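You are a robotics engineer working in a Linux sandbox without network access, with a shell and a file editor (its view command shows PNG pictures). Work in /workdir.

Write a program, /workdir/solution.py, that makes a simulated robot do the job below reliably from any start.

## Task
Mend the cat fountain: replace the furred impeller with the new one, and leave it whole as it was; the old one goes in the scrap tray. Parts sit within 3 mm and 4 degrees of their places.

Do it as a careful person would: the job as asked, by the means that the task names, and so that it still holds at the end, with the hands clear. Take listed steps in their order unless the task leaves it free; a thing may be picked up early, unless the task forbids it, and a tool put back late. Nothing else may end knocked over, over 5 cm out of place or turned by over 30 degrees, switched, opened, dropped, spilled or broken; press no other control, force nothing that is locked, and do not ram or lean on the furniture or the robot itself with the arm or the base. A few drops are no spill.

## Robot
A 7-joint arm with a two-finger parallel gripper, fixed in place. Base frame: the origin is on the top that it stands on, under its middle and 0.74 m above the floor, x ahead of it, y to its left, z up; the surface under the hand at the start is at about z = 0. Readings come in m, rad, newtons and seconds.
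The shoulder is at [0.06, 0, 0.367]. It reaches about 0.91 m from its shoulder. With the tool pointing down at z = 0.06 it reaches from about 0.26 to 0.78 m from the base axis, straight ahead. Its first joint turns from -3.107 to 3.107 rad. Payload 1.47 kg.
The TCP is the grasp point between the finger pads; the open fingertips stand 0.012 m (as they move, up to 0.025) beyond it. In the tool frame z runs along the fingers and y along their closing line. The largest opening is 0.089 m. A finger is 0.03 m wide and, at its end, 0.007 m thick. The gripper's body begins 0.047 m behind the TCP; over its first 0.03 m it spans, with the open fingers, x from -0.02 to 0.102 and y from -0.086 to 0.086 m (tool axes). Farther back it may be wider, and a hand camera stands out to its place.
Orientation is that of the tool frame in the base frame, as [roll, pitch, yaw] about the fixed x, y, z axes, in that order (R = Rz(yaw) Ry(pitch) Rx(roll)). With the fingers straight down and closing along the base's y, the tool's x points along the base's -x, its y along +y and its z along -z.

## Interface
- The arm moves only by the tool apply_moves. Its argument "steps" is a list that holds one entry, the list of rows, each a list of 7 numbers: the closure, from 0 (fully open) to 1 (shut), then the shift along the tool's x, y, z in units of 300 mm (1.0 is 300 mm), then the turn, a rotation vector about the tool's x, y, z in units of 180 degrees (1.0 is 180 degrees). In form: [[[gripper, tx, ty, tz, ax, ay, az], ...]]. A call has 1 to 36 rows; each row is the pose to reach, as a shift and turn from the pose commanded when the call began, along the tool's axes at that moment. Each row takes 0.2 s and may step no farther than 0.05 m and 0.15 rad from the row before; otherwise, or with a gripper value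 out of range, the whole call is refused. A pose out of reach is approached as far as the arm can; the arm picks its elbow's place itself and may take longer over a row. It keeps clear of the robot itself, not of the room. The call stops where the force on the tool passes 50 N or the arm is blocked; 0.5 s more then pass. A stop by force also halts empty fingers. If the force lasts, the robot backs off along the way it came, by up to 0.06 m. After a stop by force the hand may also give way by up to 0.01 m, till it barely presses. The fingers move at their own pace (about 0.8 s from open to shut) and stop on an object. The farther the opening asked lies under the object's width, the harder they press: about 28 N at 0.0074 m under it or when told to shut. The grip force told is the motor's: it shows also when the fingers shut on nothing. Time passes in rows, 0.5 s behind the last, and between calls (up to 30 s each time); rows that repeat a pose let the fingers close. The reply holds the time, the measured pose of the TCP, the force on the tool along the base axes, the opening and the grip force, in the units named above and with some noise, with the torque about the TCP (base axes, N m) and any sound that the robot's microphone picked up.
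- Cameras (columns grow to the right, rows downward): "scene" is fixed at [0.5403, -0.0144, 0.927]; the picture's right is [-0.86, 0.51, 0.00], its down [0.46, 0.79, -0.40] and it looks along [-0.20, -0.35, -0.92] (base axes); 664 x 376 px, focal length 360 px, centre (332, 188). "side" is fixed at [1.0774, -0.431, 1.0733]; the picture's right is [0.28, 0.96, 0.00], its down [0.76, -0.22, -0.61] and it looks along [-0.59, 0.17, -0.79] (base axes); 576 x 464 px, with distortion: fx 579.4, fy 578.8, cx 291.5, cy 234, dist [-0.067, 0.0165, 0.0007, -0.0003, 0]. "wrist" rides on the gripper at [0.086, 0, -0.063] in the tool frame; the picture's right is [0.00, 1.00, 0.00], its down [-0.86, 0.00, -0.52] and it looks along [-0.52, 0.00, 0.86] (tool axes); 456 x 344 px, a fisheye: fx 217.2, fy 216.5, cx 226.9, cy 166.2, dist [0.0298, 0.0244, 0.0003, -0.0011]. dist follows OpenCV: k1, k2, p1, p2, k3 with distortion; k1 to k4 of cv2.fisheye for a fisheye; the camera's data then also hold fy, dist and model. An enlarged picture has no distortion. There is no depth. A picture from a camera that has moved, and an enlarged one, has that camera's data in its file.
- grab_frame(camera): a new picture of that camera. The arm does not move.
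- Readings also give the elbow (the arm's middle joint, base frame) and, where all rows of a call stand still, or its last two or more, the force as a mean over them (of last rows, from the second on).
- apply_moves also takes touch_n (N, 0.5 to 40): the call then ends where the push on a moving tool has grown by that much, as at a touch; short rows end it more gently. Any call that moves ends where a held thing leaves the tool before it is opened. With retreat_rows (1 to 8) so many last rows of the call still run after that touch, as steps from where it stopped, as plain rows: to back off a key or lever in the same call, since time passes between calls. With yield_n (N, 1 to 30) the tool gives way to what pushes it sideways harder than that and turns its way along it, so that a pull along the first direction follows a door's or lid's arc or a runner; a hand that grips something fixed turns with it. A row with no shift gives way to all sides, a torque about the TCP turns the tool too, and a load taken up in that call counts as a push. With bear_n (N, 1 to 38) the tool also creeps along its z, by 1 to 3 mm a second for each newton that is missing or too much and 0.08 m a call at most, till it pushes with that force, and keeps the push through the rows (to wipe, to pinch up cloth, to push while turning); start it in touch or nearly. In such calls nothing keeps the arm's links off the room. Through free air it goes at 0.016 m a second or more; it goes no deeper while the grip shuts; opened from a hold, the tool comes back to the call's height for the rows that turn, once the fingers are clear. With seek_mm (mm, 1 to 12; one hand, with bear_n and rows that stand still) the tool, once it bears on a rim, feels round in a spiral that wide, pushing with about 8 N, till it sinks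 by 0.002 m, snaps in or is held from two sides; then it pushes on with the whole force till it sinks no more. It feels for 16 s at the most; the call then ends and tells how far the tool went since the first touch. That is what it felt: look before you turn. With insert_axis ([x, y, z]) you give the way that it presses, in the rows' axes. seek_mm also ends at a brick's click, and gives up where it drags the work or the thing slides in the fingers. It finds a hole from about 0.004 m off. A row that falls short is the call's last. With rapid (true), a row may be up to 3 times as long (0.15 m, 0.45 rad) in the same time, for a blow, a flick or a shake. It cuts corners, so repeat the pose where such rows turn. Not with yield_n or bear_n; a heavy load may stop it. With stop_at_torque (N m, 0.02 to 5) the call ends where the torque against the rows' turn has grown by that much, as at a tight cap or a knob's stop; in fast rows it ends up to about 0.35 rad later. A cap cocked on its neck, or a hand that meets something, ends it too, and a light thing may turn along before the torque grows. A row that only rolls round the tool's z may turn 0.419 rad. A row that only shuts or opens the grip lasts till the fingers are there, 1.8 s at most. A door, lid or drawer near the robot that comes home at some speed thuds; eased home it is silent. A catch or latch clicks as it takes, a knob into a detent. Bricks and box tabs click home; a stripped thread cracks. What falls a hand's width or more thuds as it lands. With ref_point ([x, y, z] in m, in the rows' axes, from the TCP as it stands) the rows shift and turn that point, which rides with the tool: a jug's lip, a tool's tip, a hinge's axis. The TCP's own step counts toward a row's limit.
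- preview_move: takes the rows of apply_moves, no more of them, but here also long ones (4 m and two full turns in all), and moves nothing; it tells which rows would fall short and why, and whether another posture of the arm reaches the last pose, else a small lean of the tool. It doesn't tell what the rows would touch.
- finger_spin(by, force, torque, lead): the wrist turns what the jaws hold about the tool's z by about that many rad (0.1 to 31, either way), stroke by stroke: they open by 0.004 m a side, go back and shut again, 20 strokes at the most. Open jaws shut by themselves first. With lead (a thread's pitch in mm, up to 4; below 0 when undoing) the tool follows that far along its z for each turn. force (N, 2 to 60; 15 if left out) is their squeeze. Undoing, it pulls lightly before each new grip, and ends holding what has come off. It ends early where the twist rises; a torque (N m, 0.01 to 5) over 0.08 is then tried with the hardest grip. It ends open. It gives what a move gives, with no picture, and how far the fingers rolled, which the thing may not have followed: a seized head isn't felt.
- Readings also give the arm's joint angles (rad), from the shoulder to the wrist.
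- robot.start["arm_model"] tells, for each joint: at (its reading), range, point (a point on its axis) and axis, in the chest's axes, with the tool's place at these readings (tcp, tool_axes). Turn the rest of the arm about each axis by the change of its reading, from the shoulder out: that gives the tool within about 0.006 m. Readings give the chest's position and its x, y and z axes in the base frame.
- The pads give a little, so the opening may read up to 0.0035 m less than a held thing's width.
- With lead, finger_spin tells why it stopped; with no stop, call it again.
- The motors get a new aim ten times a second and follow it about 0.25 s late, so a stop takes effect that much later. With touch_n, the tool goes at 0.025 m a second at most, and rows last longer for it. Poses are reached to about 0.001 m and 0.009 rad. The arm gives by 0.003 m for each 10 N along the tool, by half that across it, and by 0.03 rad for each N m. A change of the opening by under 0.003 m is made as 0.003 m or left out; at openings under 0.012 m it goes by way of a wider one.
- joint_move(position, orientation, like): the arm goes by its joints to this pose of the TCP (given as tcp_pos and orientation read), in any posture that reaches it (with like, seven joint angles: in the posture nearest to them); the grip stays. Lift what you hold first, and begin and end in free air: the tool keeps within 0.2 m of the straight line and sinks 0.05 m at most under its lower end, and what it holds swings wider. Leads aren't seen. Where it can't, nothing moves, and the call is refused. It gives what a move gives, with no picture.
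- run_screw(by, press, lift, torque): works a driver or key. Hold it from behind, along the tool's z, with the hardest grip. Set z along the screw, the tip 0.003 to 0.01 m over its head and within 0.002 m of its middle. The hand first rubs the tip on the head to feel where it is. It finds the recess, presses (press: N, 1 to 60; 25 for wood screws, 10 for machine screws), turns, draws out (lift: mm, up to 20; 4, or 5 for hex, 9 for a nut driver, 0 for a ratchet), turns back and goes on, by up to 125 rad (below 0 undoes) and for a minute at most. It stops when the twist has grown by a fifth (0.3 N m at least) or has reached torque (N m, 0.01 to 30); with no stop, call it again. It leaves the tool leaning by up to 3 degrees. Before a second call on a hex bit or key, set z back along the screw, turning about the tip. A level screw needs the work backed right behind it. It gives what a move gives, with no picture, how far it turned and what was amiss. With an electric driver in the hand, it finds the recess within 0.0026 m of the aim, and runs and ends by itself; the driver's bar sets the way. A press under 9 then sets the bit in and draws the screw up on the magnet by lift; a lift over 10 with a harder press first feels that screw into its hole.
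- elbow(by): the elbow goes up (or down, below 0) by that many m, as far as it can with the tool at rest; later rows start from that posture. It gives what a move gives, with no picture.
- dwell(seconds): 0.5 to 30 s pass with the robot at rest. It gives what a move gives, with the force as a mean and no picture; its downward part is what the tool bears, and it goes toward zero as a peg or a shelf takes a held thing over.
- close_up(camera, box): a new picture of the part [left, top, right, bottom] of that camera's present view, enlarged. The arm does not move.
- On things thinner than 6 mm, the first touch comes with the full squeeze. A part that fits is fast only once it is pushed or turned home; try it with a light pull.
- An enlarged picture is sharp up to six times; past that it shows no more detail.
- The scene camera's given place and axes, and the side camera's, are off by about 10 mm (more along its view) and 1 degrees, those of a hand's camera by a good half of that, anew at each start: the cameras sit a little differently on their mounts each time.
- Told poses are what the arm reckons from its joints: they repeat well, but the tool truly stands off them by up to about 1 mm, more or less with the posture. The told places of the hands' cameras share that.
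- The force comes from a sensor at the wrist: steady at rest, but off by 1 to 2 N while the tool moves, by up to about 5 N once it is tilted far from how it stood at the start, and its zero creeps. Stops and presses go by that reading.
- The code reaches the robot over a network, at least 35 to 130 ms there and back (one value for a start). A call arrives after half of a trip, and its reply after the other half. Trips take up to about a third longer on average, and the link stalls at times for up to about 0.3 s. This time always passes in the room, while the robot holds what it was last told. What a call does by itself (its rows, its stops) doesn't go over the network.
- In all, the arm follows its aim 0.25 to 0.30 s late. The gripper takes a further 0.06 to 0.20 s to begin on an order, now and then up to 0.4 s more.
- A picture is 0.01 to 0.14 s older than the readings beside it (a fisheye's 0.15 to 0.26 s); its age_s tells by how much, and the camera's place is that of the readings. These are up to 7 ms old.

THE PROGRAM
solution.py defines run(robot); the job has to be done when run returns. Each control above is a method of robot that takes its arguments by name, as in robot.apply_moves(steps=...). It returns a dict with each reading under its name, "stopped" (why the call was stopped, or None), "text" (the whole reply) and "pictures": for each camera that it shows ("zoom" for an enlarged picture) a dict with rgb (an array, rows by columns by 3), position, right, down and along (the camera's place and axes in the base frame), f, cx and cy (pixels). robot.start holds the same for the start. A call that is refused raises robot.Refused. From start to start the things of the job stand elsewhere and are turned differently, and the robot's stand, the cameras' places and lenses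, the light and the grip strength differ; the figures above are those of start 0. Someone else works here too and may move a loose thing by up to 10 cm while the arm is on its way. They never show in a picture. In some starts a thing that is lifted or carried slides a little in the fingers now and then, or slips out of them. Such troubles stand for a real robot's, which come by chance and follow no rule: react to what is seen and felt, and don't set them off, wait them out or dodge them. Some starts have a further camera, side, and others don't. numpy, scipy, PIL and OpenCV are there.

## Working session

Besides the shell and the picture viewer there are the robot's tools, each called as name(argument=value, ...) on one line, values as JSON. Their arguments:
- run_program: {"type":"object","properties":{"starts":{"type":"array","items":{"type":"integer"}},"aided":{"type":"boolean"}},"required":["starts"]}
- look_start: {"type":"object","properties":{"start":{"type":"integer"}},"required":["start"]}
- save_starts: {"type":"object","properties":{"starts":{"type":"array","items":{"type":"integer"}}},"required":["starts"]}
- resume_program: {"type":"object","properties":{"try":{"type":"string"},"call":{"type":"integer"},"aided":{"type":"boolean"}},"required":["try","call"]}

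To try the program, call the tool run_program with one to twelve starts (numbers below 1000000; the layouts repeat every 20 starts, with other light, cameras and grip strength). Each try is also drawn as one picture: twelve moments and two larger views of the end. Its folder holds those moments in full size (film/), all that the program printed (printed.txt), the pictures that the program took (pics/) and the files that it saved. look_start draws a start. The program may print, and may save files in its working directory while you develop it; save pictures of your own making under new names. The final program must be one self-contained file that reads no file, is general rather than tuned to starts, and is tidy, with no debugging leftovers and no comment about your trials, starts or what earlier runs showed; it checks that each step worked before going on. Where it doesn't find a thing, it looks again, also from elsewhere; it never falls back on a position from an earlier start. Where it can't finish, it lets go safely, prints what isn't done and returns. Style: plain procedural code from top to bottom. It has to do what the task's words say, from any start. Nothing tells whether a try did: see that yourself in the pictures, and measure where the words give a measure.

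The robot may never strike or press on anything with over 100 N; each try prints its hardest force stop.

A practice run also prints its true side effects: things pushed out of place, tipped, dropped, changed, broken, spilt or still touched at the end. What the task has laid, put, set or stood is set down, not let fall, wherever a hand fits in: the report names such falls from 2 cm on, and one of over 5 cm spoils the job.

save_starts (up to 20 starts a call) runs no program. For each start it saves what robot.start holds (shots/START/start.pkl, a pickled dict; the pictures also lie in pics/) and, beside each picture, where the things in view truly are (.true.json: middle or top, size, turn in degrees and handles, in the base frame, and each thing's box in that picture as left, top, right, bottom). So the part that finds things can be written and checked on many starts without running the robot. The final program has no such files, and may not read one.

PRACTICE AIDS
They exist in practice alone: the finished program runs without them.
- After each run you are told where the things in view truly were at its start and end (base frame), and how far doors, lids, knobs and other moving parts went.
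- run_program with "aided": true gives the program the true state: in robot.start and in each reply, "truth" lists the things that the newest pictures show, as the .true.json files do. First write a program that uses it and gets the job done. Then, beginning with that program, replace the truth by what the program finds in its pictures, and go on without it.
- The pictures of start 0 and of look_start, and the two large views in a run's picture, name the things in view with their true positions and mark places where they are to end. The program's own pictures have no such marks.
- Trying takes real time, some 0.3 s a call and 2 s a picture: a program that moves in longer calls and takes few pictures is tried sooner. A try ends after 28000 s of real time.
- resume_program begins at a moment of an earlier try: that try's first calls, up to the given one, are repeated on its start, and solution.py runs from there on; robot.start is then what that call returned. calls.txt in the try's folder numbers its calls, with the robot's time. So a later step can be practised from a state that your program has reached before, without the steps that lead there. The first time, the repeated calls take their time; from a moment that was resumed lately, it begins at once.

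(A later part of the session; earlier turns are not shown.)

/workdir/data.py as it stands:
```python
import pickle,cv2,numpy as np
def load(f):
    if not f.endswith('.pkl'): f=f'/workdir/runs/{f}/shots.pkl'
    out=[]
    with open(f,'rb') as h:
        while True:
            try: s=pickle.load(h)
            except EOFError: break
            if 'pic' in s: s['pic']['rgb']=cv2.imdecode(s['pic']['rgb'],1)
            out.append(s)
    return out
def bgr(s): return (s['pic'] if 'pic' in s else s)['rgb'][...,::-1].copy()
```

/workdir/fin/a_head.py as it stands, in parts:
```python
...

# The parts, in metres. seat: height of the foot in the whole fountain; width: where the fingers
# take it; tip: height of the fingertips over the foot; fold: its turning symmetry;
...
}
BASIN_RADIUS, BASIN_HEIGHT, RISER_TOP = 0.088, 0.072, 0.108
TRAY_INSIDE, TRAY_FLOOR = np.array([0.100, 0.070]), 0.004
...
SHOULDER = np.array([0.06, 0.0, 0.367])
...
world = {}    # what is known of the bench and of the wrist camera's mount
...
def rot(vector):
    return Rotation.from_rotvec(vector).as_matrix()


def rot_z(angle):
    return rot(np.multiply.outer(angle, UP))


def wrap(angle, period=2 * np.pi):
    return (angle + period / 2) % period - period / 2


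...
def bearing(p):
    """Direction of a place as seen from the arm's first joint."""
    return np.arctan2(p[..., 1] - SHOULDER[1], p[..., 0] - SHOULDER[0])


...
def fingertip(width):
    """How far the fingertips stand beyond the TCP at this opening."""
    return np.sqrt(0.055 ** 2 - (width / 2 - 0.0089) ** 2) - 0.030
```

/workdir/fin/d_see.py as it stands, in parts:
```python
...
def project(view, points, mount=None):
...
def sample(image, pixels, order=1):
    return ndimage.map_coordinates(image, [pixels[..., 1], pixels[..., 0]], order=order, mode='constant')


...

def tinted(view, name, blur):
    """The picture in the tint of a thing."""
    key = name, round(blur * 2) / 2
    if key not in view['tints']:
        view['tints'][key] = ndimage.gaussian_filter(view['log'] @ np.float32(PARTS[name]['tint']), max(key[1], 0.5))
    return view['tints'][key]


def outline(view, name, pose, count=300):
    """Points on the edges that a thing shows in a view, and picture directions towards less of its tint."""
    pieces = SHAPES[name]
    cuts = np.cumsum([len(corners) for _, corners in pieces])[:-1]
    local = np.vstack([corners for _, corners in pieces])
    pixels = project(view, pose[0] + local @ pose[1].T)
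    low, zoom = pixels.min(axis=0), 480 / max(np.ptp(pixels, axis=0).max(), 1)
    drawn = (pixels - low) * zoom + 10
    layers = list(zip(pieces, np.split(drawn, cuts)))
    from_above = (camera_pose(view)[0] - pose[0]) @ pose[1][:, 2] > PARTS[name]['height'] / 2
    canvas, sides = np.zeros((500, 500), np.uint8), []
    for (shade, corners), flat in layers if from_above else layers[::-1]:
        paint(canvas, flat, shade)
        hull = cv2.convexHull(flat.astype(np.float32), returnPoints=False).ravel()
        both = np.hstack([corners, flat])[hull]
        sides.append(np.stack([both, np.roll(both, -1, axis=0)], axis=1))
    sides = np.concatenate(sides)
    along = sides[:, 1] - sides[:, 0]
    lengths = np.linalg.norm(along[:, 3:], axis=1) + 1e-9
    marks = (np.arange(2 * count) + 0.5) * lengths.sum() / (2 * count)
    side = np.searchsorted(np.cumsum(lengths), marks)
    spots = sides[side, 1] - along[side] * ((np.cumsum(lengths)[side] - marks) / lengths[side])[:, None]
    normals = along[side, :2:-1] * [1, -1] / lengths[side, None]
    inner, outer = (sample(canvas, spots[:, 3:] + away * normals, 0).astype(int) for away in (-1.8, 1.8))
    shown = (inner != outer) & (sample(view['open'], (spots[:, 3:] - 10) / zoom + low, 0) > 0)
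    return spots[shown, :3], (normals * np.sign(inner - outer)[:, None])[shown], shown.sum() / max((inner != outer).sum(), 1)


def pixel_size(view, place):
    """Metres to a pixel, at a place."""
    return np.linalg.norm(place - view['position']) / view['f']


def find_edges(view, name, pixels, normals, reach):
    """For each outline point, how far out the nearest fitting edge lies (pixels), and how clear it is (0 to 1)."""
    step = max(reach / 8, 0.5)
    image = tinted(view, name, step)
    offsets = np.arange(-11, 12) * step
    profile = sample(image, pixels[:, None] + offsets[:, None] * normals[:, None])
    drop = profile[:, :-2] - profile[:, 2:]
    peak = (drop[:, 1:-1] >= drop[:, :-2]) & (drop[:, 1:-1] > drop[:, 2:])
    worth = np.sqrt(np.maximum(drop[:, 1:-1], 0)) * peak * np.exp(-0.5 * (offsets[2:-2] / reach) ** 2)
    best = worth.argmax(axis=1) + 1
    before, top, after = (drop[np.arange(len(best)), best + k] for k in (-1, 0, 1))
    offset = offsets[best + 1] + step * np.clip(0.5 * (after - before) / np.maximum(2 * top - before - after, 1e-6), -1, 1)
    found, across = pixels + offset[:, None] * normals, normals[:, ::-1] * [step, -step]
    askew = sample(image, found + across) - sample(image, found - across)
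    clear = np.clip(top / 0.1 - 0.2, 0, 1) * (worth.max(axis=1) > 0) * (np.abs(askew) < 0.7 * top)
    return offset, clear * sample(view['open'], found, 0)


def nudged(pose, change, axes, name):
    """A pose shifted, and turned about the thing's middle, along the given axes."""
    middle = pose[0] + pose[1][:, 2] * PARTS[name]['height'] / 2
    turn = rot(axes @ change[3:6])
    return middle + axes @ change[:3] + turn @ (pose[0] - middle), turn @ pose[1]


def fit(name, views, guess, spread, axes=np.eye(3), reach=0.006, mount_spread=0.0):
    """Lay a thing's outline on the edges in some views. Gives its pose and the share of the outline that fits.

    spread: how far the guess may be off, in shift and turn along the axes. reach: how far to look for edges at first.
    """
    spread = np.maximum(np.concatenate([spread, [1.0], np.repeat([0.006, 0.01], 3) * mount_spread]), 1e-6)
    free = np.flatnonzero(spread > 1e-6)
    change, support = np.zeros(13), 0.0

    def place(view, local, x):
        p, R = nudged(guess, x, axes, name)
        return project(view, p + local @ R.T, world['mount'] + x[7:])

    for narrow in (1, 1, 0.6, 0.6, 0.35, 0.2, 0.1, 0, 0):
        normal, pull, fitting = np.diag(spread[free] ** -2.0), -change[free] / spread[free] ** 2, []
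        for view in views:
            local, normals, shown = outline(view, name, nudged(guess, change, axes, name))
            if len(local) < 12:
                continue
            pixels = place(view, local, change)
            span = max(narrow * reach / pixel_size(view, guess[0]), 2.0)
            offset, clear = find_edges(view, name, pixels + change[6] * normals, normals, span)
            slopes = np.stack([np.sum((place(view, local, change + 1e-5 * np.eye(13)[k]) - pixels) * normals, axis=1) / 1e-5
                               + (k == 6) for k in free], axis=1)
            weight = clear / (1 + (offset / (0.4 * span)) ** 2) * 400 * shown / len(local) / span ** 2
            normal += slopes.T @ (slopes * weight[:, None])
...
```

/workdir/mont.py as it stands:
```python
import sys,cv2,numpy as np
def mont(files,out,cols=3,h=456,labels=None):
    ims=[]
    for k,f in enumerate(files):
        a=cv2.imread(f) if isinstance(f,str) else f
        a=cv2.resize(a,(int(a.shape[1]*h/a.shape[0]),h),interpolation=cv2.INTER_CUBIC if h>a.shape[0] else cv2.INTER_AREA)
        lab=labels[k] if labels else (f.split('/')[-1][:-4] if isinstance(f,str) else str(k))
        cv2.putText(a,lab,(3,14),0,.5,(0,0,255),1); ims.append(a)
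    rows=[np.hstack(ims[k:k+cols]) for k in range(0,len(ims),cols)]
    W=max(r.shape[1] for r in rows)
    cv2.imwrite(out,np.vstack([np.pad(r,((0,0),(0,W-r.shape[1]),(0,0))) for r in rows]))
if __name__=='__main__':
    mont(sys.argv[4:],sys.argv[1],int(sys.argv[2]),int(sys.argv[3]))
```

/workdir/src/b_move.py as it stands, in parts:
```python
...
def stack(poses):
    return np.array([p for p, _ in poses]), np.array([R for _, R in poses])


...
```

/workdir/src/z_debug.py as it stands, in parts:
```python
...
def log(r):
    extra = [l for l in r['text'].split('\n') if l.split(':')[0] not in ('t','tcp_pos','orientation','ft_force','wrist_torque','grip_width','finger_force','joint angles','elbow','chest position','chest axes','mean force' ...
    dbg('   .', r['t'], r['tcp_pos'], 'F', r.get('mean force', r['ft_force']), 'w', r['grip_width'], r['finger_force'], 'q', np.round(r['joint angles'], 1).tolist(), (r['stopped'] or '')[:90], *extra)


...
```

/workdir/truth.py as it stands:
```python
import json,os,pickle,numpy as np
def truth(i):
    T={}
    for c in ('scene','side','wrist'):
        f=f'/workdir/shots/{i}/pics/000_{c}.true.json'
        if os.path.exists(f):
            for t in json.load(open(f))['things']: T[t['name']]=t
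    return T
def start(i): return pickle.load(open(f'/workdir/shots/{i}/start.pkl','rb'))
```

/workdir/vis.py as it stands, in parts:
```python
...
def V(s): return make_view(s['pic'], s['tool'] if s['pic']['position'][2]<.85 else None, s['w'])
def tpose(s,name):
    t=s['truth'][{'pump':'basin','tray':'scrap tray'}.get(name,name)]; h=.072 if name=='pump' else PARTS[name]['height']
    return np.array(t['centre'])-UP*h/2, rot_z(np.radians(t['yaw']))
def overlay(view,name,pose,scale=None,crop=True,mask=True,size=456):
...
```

View /workdir/v1.png

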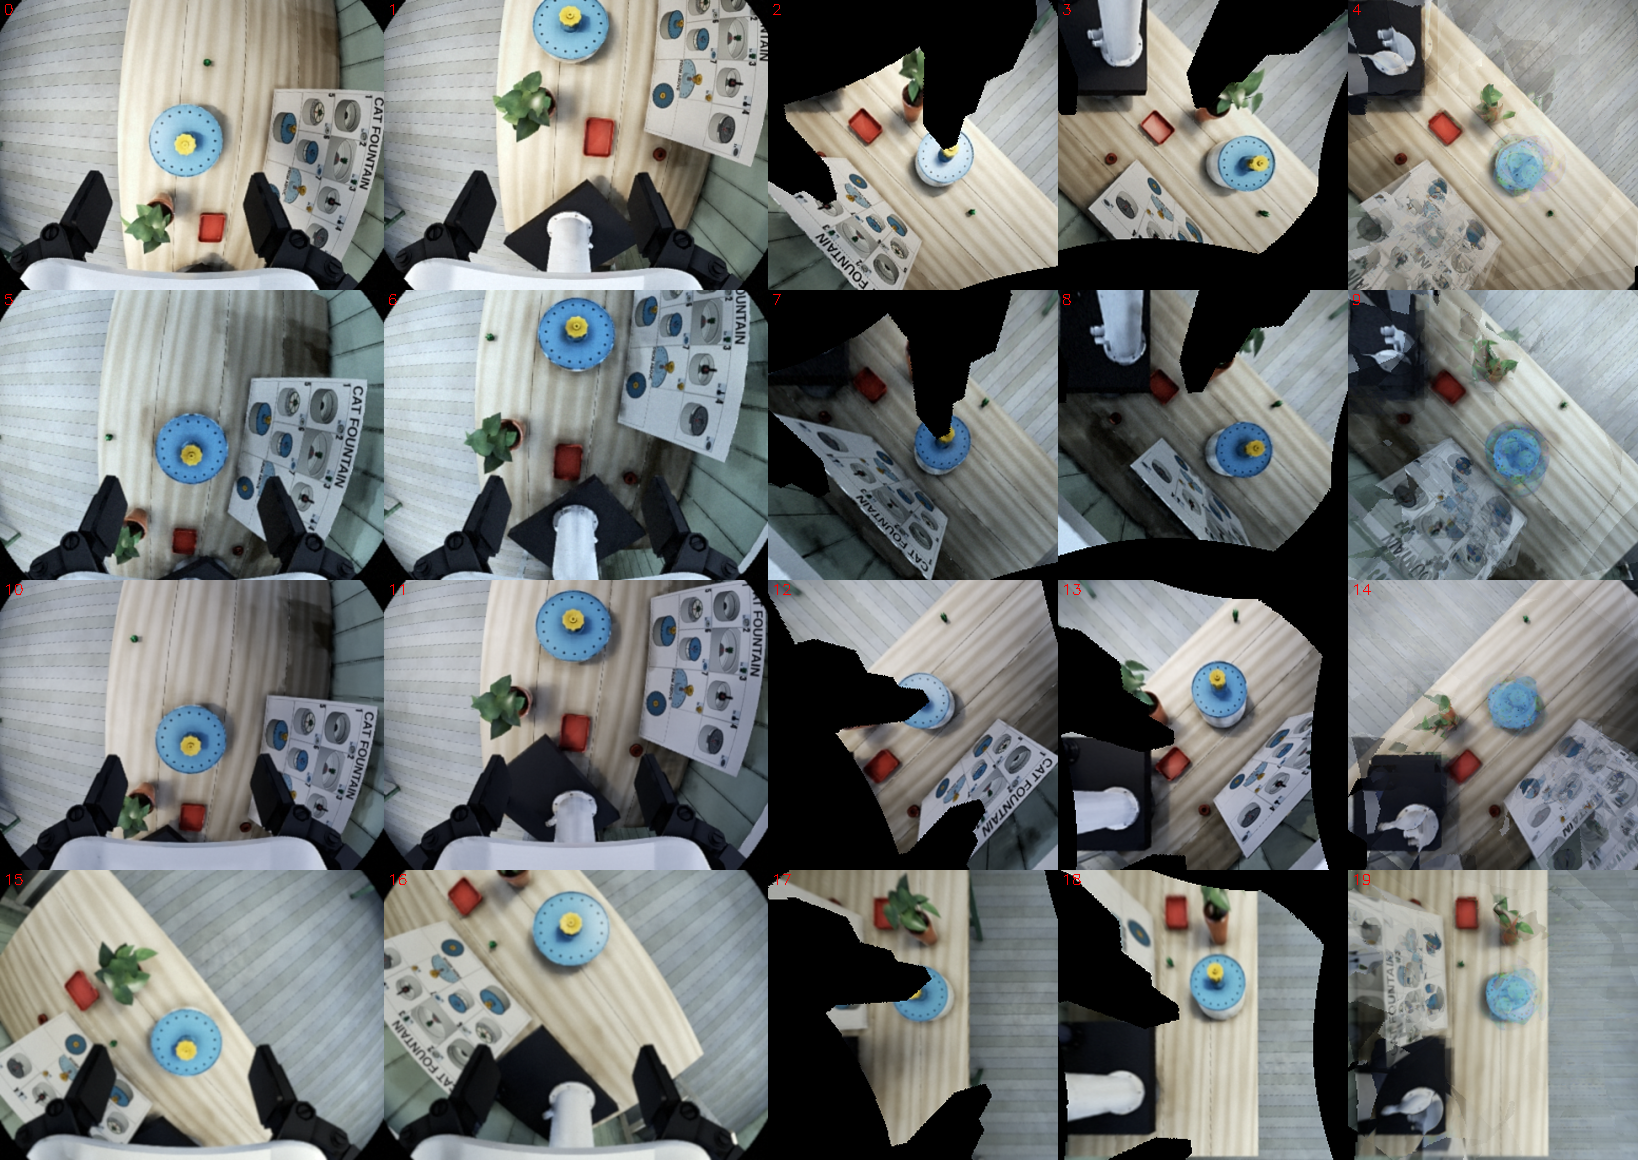

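```bash
cd /workdir && cat > e.py <<'P'
from vis import *
from truth import start
import json,pickle
M=pickle.load(open('mounts.pkl','rb'))
ims=[]
def show(v,b):
    L=ndimage.gaussian_filter(np.log(v['rgb'].astype(np.float32)+5),(1,1,0))
    w=L@[.6,.4,-1]
    a=np.arange(0,6.28,.05); ring=np.concatenate([b+r*np.c_[np.cos(a),np.sin(a),0*a] for r in (.13,.16)])
    px=project(v,ring); ok=sample(v['open'],px,0)>0
    ref=np.median(sample(w,px)[ok]) if ok.sum()>20 else 0
    return cv2.applyColorMap(np.clip((w-ref)*400+150,0,255).astype(np.uint8),cv2.COLORMAP_JET),ref,np.median(w[325:340,150:300])
for r in M:
    S=load(r); world['mount']=M[r]
    vs=[V(s) for s in S if s['tag'] in('survey',)]
    b=tpose(S[5],'pump')[0]
    for v in (vs[0],vs[-5],vs[-2],vs[-1]):
        im,ref,wh=show(v,b); ims.append(im); print('%.2f %.2f'%(ref,wh),end=' | ')
    print()
mont(ims,'v1.png',4,260)
P
python3 e.py
```

```text
0.08 0.06 | 0.10 -0.07 | 0.10 -0.04 | 0.10 -0.08 | 
0.07 0.04 | -0.00 -0.04 | 0.00 -0.13 | -0.01 -0.17 | 
0.12 0.12 | 0.07 -0.13 | 0.07 -0.10 | 0.07 -0.10 | 
0.01 -0.13 | 0.09 -0.06 | 0.09 -0.04 | 0.09 -0.08 | 
```

View /workdir/v1.png

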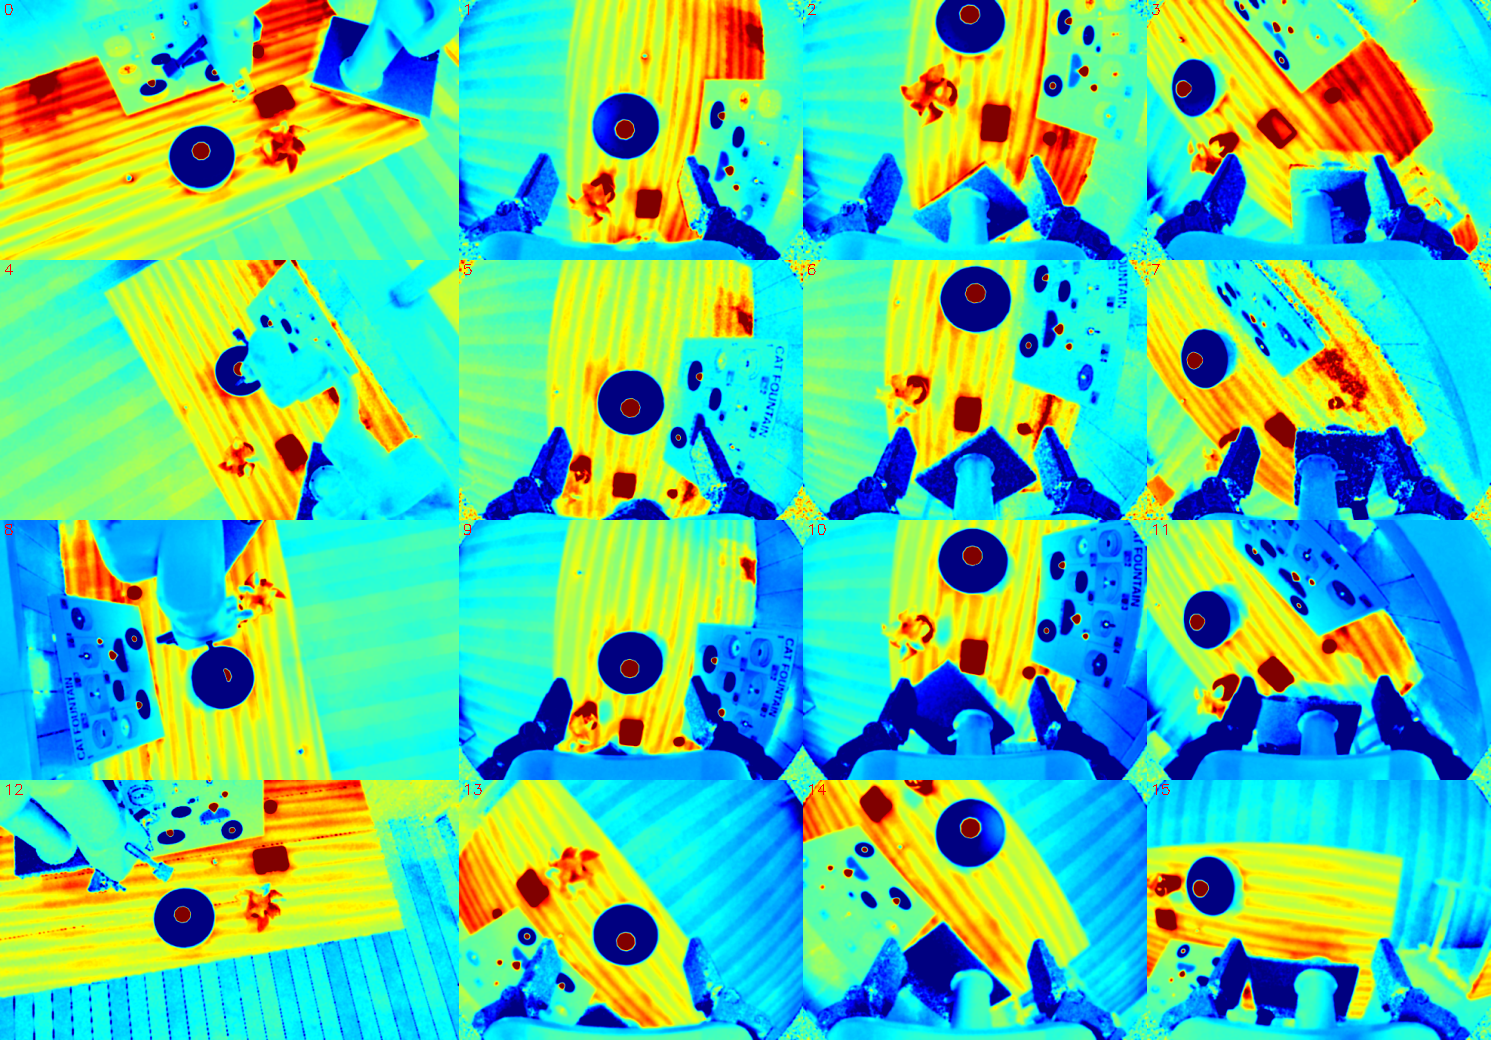

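```bash
cd /workdir && grep -h "INHAND spout" runs/0{07,08,10}*/log.txt | sed -E 's/.* w //' | sort | uniq -c; grep -h -B2 "heard: pop" runs/010*/log.txt | sed -E 's/ q \[[^]]*\]//' | cut -c1-120; grep -h -B1 -A1 "heard: snap" runs/010*/log.txt | sed -E 's/ q \[[^]]*\]//' | cut -c1-140
cat > e.py <<'P'
from vis import *
from truth import start,truth
for i in range(20):
    T=truth(i); s=start(i); c=s['pictures']['scene']; lp=c['position']-c['along']*c['position'][2]/c['along'][2]
    t=T['scrap tray inside']; tc=np.array(t['top'])*[1,1,0]; Rt=rot_z(np.radians(t['yaw'])); b=np.array(T['fountain basin']['centre'])*[1,1,0]
    if (b-tc)@Rt[:,0]<0: Rt=Rt@rot_z(np.pi)
    l=T['cat fountain leaflet']; lc=np.array(l['centre'])*[1,1,0]
    if (lc-tc)@Rt[:,1]>0: Rt=Rt*[1,-1,1]
    uv=lambda p:((np.array(p)-tc)@Rt)[:2].round(2)
    Rl=rot_z(np.radians(l['yaw'])); n=Rl[:,1]*np.sign(Rl[:,1]@Rt[:,1]); ni=np.array(T['new impeller']['centre'])
    a=bearing(lp); 
    print(i,'base',uv(SHOULDER),'tcp',uv(s['tcp_pos']),'b',uv(b),'look',uv(lp),'da %.2f'%(a-bearing(b)),'r %.2f'%np.hypot(*(b-SHOULDER)[:2]),'imp',uv(ni),'to leaflet %.3f along %.2f'%((ni-lc)@n-.0965,(ni-lc)@Rl[:,0]),'to basin %.3f'%np.hypot(*(ni-b)[:2]))
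P
python3 e.py
```

```text
      1 0.0344
      4 0.046
      2 0.0461
      3 0.0464
      4 0.0465
      1 0.0467
   . 183.7 [0.4624, -0.3531, 0.0864] F [-0.07, 0.28, -0.03] w 0.0155 28.2 
   . 185.9 [0.4622, -0.353, 0.0864] F [0.94, -0.09, -0.6] w 0.0155 27.8 
   . 187.8 [0.4624, -0.3536, 0.088] F [-0.72, 0.09, -0.34] w 0.0155 28.1  heard: pop
--
   . 173.3 [0.4454, -0.3185, 0.0881] F [0.76, 0.0, 0.2] w 0.0161 27.7 
   . 174.5 [0.4444, -0.3184, 0.088] F [2.51, -0.07, -0.8] w 0.0161 28.0 
   . 175.7 [0.4446, -0.319, 0.0896] F [0.26, 0.19, -0.36] w 0.0161 27.6  heard: pop
--
   . 184.4 [0.3627, 0.3812, 0.0871] F [0.7, 0.09, 0.09] w 0.0364 0.1 
   . 185.6 [0.3629, 0.3811, 0.0871] F [1.03, -0.13, 0.21] w 0.016 27.5 
   . 186.8 [0.3626, 0.3812, 0.0881] F [0.88, -0.24, 1.49] w 0.016 28.1  heard: pop
--
   . 195.6 [0.343, 0.3521, 0.0868] F [0.08, -0.28, 0.25] w 0.0161 26.0 
   . 196.9 [0.343, 0.3521, 0.0868] F [-1.69, 0.73, 0.26] w 0.0161 26.1 
   . 198.2 [0.3437, 0.352, 0.0885] F [-0.46, -0.52, 0.05] w 0.0161 26.0  heard: pop
   . 303.2 [0.4624, -0.3543, 0.0878] F [-3.71, 3.02, 13.91] w 0.0155 27.3 
   . 304.9 [0.462, -0.3541, 0.0866] F [-9.08, 6.21, 23.37] w 0.0155 27.5  heard: snap
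   . 306.7 [0.4643, -0.3559, 0.076] F [-7.63, 4.41, 26.03] w 0.0155 27.3 
--
   . 283.8 [0.4438, -0.3181, 0.0885] F [-1.01, 0.69, 7.37] w 0.0156 28.0 
   . 285.6 [0.4436, -0.3179, 0.0875] F [-3.23, 2.39, 14.13] w 0.0156 27.8  heard: snap
   . 287.4 [0.4436, -0.3179, 0.0875] F [-7.44, 4.09, 25.01] w 0.0156 27.9 
--
   . 324.4 [0.3435, 0.3526, 0.0873] F [-2.82, -4.31, 13.31] w 0.0161 26.4 
   . 326.2 [0.3428, 0.3517, 0.0864] F [-6.64, -9.71, 23.96] w 0.0161 26.3  heard: snap
   . 328.1 [0.3449, 0.3544, 0.0769] F [-5.92, -8.4, 26.45] w 0.0161 25.7 
0 base [-0.2  -0.04] tcp [ 0.16 -0.31] b [0.34 0.05] look [ 0.25 -0.1 ] da -0.30 r 0.54 imp [0.36 0.22] to leaflet 0.327 along -0.04 to basin 0.175
1 base [-0.25  0.06] tcp [ 0.11 -0.1 ] b [0.29 0.1 ] look [0.18 0.04] da -0.11 r 0.53 imp [0.5  0.05] to leaflet 0.204 along -0.26 to basin 0.217
2 base [-0.19 -0.02] tcp [ 0.28 -0.07] b [0.3  0.09] look [0.21 0.04] da -0.08 r 0.50 imp [0.46 0.12] to leaflet 0.218 along -0.11 to basin 0.167
3 base [-0.2   0.01] tcp [ 0.19 -0.03] b [0.37 0.05] look [0.25 0.07] da 0.07 r 0.57 imp [ 0.58 -0.03] to leaflet 0.068 along -0.36 to basin 0.222
4 base [0.7  0.12] tcp [ 0.33 -0.19] b [0.33 0.02] look [0.23 0.02] da -0.06 r 0.38 imp [0.45 0.21] to leaflet 0.374 along -0.07 to basin 0.228
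5 base [-0.19 -0.02] tcp [ 0.29 -0.12] b [0.34 0.09] look [0.19 0.07] da 0.02 r 0.54 imp [0.54 0.18] to leaflet 0.293 along -0.32 to basin 0.224
6 base [-0.15 -0.04] tcp [ 0.14 -0.22] b [0.35 0.01] look [ 0.22 -0.05] da -0.11 r 0.50 imp [0.34 0.25] to leaflet 0.388 along 0.01 to basin 0.244
7 base [-0.2  -0.02] tcp [ 0.05 -0.25] b [0.29 0.03] look [0.18 0.08] da 0.14 r 0.49 imp [0.55 0.22] to leaflet 0.399 along -0.34 to basin 0.324
8 base [-0.19 -0.02] tcp [ 0.23 -0.22] b [0.38 0.04] look [0.21 0.  ] da -0.05 r 0.57 imp [0.44 0.25] to leaflet 0.392 along -0.04 to basin 0.220
9 base [-0.25  0.21] tcp [-0.03 -0.1 ] b [ 0.4  -0.01] look [0.22 0.02] da -0.07 r 0.68 imp [0.22 0.2 ] to leaflet 0.358 along 0.04 to basin 0.272
10 base [-0.25 -0.09] tcp [ 0.18 -0.2 ] b [0.3  0.11] look [0.2  0.01] da -0.14 r 0.58 imp [0.45 0.11] to leaflet 0.156 along -0.10 to basin 0.148
11 base [-0.2   0.01] tcp [0.22 0.05] b [0.29 0.01] look [0.18 0.01] da -0.01 r 0.49 imp [0.4  0.25] to leaflet 0.419 along -0.14 to basin 0.261
12 base [-0.25  0.21] tcp [ 0.07 -0.02] b [0.32 0.02] look [0.19 0.03] da -0.07 r 0.60 imp [0.48 0.1 ] to leaflet 0.307 along -0.20 to basin 0.173grep: runs/007*/log.txt: No such file or directory
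Traceback (most recent call last):
  File "/workdir/e.py", line 7, in <module>
    l=T['cat fountain leaflet']; lc=np.array(l['centre'])*[1,1,0]
      ~^^^^^^^^^^^^^^^^^^^^^^^^
KeyError: 'cat fountain leaflet'
```

```bash
cd /workdir/fin && cat > c_shapes.py <<'P'
# ---------------------------------------------------------------- shapes

def arc(radius, z, start=0.0, end=2 * np.pi, count=49):
    angles = np.linspace(start, end, count)
    return np.stack([radius * np.cos(angles), radius * np.sin(angles), np.full(count, z)], axis=1)


def drum(*rims):
    """The convex body between some (radius, height) rims."""
    return np.vstack([arc(radius, z)[:-1] for radius, z in rims])


def block(xs, ys, zs):
    return np.array([(x, y, z) for x in xs for y in ys for z in zs])


def repeat(shade, piece, fold, turn=0.0):
    return [(shade, piece @ rot_z(turn + k * 2 * np.pi / fold).T) for k in range(fold)]


def impeller_shape(stem_shade, vane_tops):
    vanes = [(2, block((0, 0.0108), (-0.0008, 0.0008), (0.016, top)) @ rot_z(k * np.pi / 3).T)
             for k, top in enumerate(vane_tops)]
    return [(stem_shade, drum((0.0072, 0), (0.0072, 0.0137))), (2, drum((0.011, 0.0137), (0.011, 0.0161))),
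            (2, drum((0.0031, 0.016), (0.0031, 0.027))), *vanes]


PETAL = np.vstack([block([0.0211], (-0.0053, 0.0053), (0.0205, 0.0296)), block([0.024], [0], (0.0205, 0.0296))])
FILTER_PAD = np.vstack([arc(0.0625, 0.009, 0.015, np.pi / 3 - 0.015, 9), [0.0016, 0.0009, 0.009]])

# Each thing as convex pieces from the foot up: (shade, corners). A higher shade has more of its tint.
SHAPES = {
    'spout': [(1, drum((0.0138, 0), (0.0138, 0.0205))), (1, drum((0.0218, 0.0205), (0.0218, 0.0296))),
              *repeat(1, PETAL, 10, np.pi / 10), (1, drum((0.0065, 0.029), (0.0065, 0.031)))],
    'dish': [(1, drum((0.09, 0.006), (0.09, 0.014))), *repeat(0, arc(0.0024, 0.01, count=13) + [0.072, 0, 0], 18),
             (1, drum((0.0245, 0.01), (0.0245, 0.026)))],
    'filter': [(1, drum((0.0664, 0.009))), *repeat(0, FILTER_PAD, 6), (1, drum((0.0195, 0.009), (0.0195, 0.022)))],
    'carrier': [(1, drum((0.0778, 0.0126))), *repeat(2, block((0.0303, 0.0701), (-0.00125, 0.00125), [0.0035]), 24),
                (1, drum((0.0135, 0.0035), (0.0135, 0.03)))],
    'cover': [(1, drum((0.026, 0), (0.026, 0.0265), (0.0245, 0.028))),
              (1, drum((0.008, 0.028), (0.008, 0.0875), (0.007, 0.089)))],
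    'old impeller': impeller_shape(2, (0.027, 0.027, 0.019) * 2),
    'new impeller': impeller_shape(1, (0.027,) * 6),
    'pump': [(1, drum((0.0262, 0.0055), (0.0262, 0.0195))), (1, drum((0.0215, 0.0195), (0.0215, 0.027)))],
    'tray': [(1, np.vstack([block((-0.055, 0.055), (-0.036, 0.036), (0, 0.022)),
                            block((-0.051, 0.051), (-0.04, 0.04), (0, 0.022))]))],
}


def hand_shape(width):
    """The fingers, their links and the palm as convex pieces in tool axes, drawn a little too large."""
    half, end = width / 2, fingertip(width)
    pieces = [block((-0.016, 0.016), (half - 0.0008, half + 0.008), (end + 0.0005, end - 0.05)),
              block((-0.016, 0.016), (half, half + 0.014), (end - 0.019, end - 0.05)),
              np.vstack([block((-0.018, 0.018), (half + 0.002, half + 0.024), (end - 0.04, end - 0.05)),
                         block((-0.018, 0.018), (0.004, 0.03), [-0.085])]),
              np.vstack([block((-0.014, 0.014), (half + 0.02, half + 0.044), (end - 0.06, end - 0.07)),
                         block((-0.014, 0.014), (0.03, 0.05), [-0.10])])]
    palm = block((-0.04, 0.04), (-0.055, 0.055), (-0.064, -0.09))
    return [piece * [1, side, 1] for piece in pieces for side in (-1, 1)] + [palm]


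P
python3 - <<'P'
s=open('d_see.py').read()
a=s.index('def tinted'); b=s.index('def outline')
s=s[:a]+'''def tinted(view, name, blur):
    """The picture in the tint of a thing, blurred by so many pixels, without the hand."""
    blur = 2 ** (round(2 * np.log2(max(blur, 0.7))) / 2)
    if (name, blur) not in view['tints']:
        shown = view['open'].astype(np.float32) + 1e-5
        image, weight = (cv2.GaussianBlur(layer, (0, 0), blur)
                         for layer in (view['log'] @ np.float32(PARTS[name]['tint']) * shown, shown))
        view['tints'][name, blur] = image / weight
    return view['tints'][name, blur]


'''+s[b:]
s=s.replace("order=order, mode='constant')","order=order, mode='nearest')")
s=s.replace("clear = np.clip(top / 0.1 - 0.2, 0, 1)","clear = np.clip(top / 0.06 - 0.25, 0, 1)")
s+='''def refit(name, views, guess, spread, axes=np.eye(3)):
    """fit(), tried again from other turns about the thing's axis if the first result is poor."""
    period = 2 * np.pi / max(PARTS[name]['fold'], 1)
    spread = np.array(spread) * [1, 1, 1, 1, 1, PARTS[name]['fold'] > 0]
    best = fit(name, views, guess, spread, axes)
    count = min(int(period * PARTS[name]['radius'] / 0.008) + 2, 6) if PARTS[name]['fold'] else 1
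    for turn, reach in [(0, 0.003), (0, 0.012), *((wrap(period * k / count, period), 0.006) for k in range(1, count))]:
        if best[1] > 0.8:
            break
        best = max(best, fit(name, views, (guess[0], guess[1] @ rot_z(turn)), spread, axes, reach),
                   key=lambda result: result[1])
    return best


def standing_out(name, views, places, count):
    """The places, some way apart, that show a spot of a thing's tint and size in all views."""
    size, votes = PARTS[name]['spot'], []
    for view in views:
        pixels = project(view, places)
        blur = size / pixel_size(view, places.mean(axis=0))
        contrast = sample(tinted(view, name, blur) - tinted(view, name, 2.5 * blur), pixels)
        votes.append(np.ma.array(contrast, mask=sample(view['open'], pixels, 0) == 0))
    votes = np.ma.array(votes)
    vote = ((votes.mean(axis=0) - votes.std(axis=0)) * np.minimum(votes.count(axis=0) / min(len(views), 3), 1)).filled(0)
    found = []
    while len(found) < count and vote.max() > 0.01:
        found.append(places[vote.argmax()])
        vote[np.linalg.norm(places - found[-1], axis=1) < PARTS[name]['radius'] + 0.015] = 0
    return found


def attitudes(name, most_tilt):
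    """Rotations of a thing whose axes are spread evenly, up to a tilt."""
    step = 0.25 if PARTS[name]['radius'] > 0.05 else 0.4
    turns = np.arange(12) * np.pi / 12 if name == 'tray' else [0.0]
    return [rot([tilt * np.cos(way), tilt * np.sin(way), 0]) @ rot_z(turn)
            for tilt in np.arange(0, most_tilt + 0.01, step) for turn in turns
            for way in np.linspace(0, 2 * np.pi, int(2 * np.pi * abs(np.sin(tilt)) / step) + 1, endpoint=False)]


def recognise(name, views, middle, most_tilt):
    """The best pose of a thing near a place, and the share of its outline that fits."""
    step = PARTS[name]['radius'] / 16 + 0.002
    steps = np.arange(-3, 4) * step
    shifts = block(steps, steps, steps if most_tilt else [0.0])
    seeds = []
    for R in attitudes(name, most_tilt):
        foot, score = middle - R[:, 2] * PARTS[name]['height'] / 2, np.zeros(len(shifts))
        for view in views:
            local, normals, shown = outline(view, name, (foot, R), 40, plain=True)
            blur = 0.7 * step / pixel_size(view, middle)
            pixels = project(view, foot + local @ R.T + shifts[:, None])
            inner, outer = (sample(tinted(view, name, blur), pixels + away * normals, 0) for away in (-blur, blur))
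            score += shown * np.tanh((inner - outer) / 0.25).sum(axis=1) / max(len(local), 1)
        seeds.append((score.max(), (foot + shifts[score.argmax()], R)))
    spread = [0.02, 0.02, 0.02, 0.3, 0.3, 0.3] if most_tilt else [0.02, 0.02, 0.002, 0.005, 0.005, 0.3]
    best = (None, -1.0)
    for _, seed in sorted(seeds, key=lambda scored: -scored[0])[:8]:
        rough, _ = fit(name, views, seed, np.array(spread) * [1, 1, 1, 1, 1, name == 'tray'], seed[1], 2 * step, plain=True)
        best = max(best, refit(name, views, rough, spread, rough[1]), key=lambda result: result[1])
        if best[1] > 0.85:
            break
    return best


'''
s=s.replace("def outline(view, name, pose, count=300):","def outline(view, name, pose, count=300, plain=False):")
s=s.replace('''less of its tint."""
    pieces = SHAPES[name]
''','''less of its tint.

    plain leaves out the holes, spokes and slots of the big parts. Also gives the share that the hand leaves open.
    """
    pieces = SHAPES[name]
    if plain and name in PLAIN:
        pieces = PLAIN[name]
''')
s=s.replace("reach=0.006, mount_spread=0.0)","reach=0.006, plain=False, mount_spread=0.0)").replace("nudged(guess, change, axes, name))\n            if","nudged(guess, change, axes, name), plain=plain)\n            if")
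open('d_see.py','w').write(s)
s=open('c_shapes.py').read()
s=s.replace('''

def hand_shape''','''PLAIN = {'dish': SHAPES['dish'][:1], 'carrier': SHAPES['carrier'][:1],
         'filter': [SHAPES['filter'][0], (0, drum((0.0625, 0.009))), SHAPES['filter'][-1]]}


def hand_shape''')
open('c_shapes.py','w').write(s)
s=open('a_head.py').read()
a=s.index('# The parts, in'); b=s.index('BASIN_RADIUS,')
s=s[:a]+'''# The things, in metres. seat: height of the foot in the whole fountain; width: where the fingers take it;
# tip: height of the fingertips over the foot; fold: its turning symmetry (0: round);
# tint: weights of log red, green and blue that make it stand out; spot: size of its patch of that tint.
PARTS = {
    'spout': dict(seat=0.092, height=0.031, radius=0.0235, width=0.0463, tip=0.010, fold=10,
                  tint=(0, 1, -1.2), spot=0.013),
    'dish': dict(seat=0.066, height=0.026, radius=0.090, width=0.0495, tip=0.0130, fold=18,
                 tint=(-1, 0.2, 1), spot=0.045),
    'filter': dict(seat=0.053, height=0.022, radius=0.066, width=0.039, tip=0.0115, fold=6,
                   tint=(-1.2, 1.2, -0.2), spot=0.012),
    'carrier': dict(seat=0.050, height=0.030, radius=0.081, width=0.027, tip=0.010, fold=24,
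                    tint=(-0.8, -0.4, 0.2), spot=0.04),
    'cover': dict(seat=0.019, height=0.089, radius=0.026, width=0.016, tip=0.040, fold=0,
                  tint=(-0.3, -0.3, 0), spot=0.016),
    'old impeller': dict(seat=0.014, height=0.027, radius=0.011, width=0.022, tip=0.0155, fold=2,
                         tint=(0.6, -0.3, -1), spot=0.007),
    'new impeller': dict(seat=0.014, height=0.027, radius=0.011, width=0.022, tip=0.0155, fold=6,
                         tint=(-1, 0.6, 0), spot=0.007),
    'pump': dict(seat=0.0, height=0.027, radius=0.026, fold=0, tint=(-0.3, -0.3, 0), spot=0.016),
    'tray': dict(height=0.022, radius=0.068, fold=2, tint=(0.8, -1, 0), spot=0.028),
}
'''+s[b:]
open('a_head.py','w').write(s)
P
cd .. && cat > e.py <<'P'
from vis import *
import pickle,time
M=pickle.load(open('mounts.pkl','rb'))
ims=[]
for r in M:
    S=load(r); world['mount']=np.zeros(6)
    sv=[s for s in S if s['tag']=='survey' and s['pic'].get('model')=='fisheye']
    b=tpose(sv[-1],'pump')[0]
    for name,idx,z,st in (('dish',[4],.079,.01),('tray',range(6),.011,.008),('new impeller',range(6),.016,.004)):
        t=time.time(); vs=[V(sv[k]) for k in idx]
        pl=block(np.arange(-.6,.6,st),np.arange(-.6,.6,st),[z])+b*.8
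        c=standing_out(name,vs,pl,4); tp=tpose(S[11],name)
        print(r,name,[int(1000*np.hypot(*(q-tp[0])[:2])) for q in c],end=' ')
        for q in c[:3]:
            pose,sup=recognise(name,vs,q,0); print('| %.2f'%sup,((pose[0]-tp[0])*1000).round(0),end=' ')
            if q is c[0] and name=='tray': ims.append(overlay(vs[4],name,pose))
        print('%.1fs'%(time.time()-t)); world['mount']=M[r]
mont(ims,'v1.png',4,300)
P
python3 e.py
```

```text
010_start21 dish [34, 80, 880, 773] | 0.68 [10.  8. -0.] | 0.06 [54. -5.  0.] | 0.04 [-684.  614.    0.] 0.5s
010_start21 tray [12, 210, 207, 586] | 0.90 [-0. -1.  1.] | 0.28 [-186. -147.   -1.] | 0.21 [-143.  172.    3.] 12.6s
010_start21 new impeller [0, 405, 422, 511] | 0.69 [ 2. -0.  1.] | 0.38 [-398.   98.    4.] | 0.38 [-417.  119.   10.] 1.6s
010_start26 dish [45, 62, 585, 691] | 0.71 [-6.  2. -0.] | 0.71 [-6.  2. -1.] | 0.15 [-429.  332.   -0.] 0.6s
010_start26 tray [3, 80, 770, 425] | 0.86 [1. 1. 3.] | 0.21 [-52.  55.   0.] | 0.29 [ 203. -739.   -9.] 14.6s
010_start26 new impeller [1, 410, 797, 417] | 0.69 [1. 0. 2.] | 0.40 [-346. -221.    8.] | 0.34 [-784. -171.   -0.] 1.7s
010_start27 dish [38, 71, 828, 718] | 0.70 [-7.  1. -1.] | 0.70 [-7.  1. -1.] | 0.00 [-468. -640.   -0.] 0.6s
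010_start27 tray [11, 205, 72, 310] | 0.83 [-1. -1.  2.] | 0.25 [ 137. -188.   -1.] | 0.38 [-23.   7.  -1.] 18.1s
010_start27 new impeller [0, 600, 632, 767] | 0.65 [-1. -0.  2.] | 0.39 [   6. -606.    3.] | 0.37 [  -9. -627.    6.] 1.5s
010_start34 dish [49, 794, 688, 333] | 0.67 [-9.  7. -0.] | 0.01 [-529. -584.   -0.] | 0.06 [-407. -499.   -0.] 0.6s
010_start34 tray [14, 567, 854, 649] | 0.83 [-3.  1. -3.] | 0.15 [-123. -550.    2.] | 0.21 [-354. -792.   -2.] 15.2s
010_start34 new impeller [2, 132, 107, 664] | 0.68 [-1.  1. -1.] | 0.31 [-92.  94.   8.] | 0.35 [-85.  66.   5.] 1.7s
```

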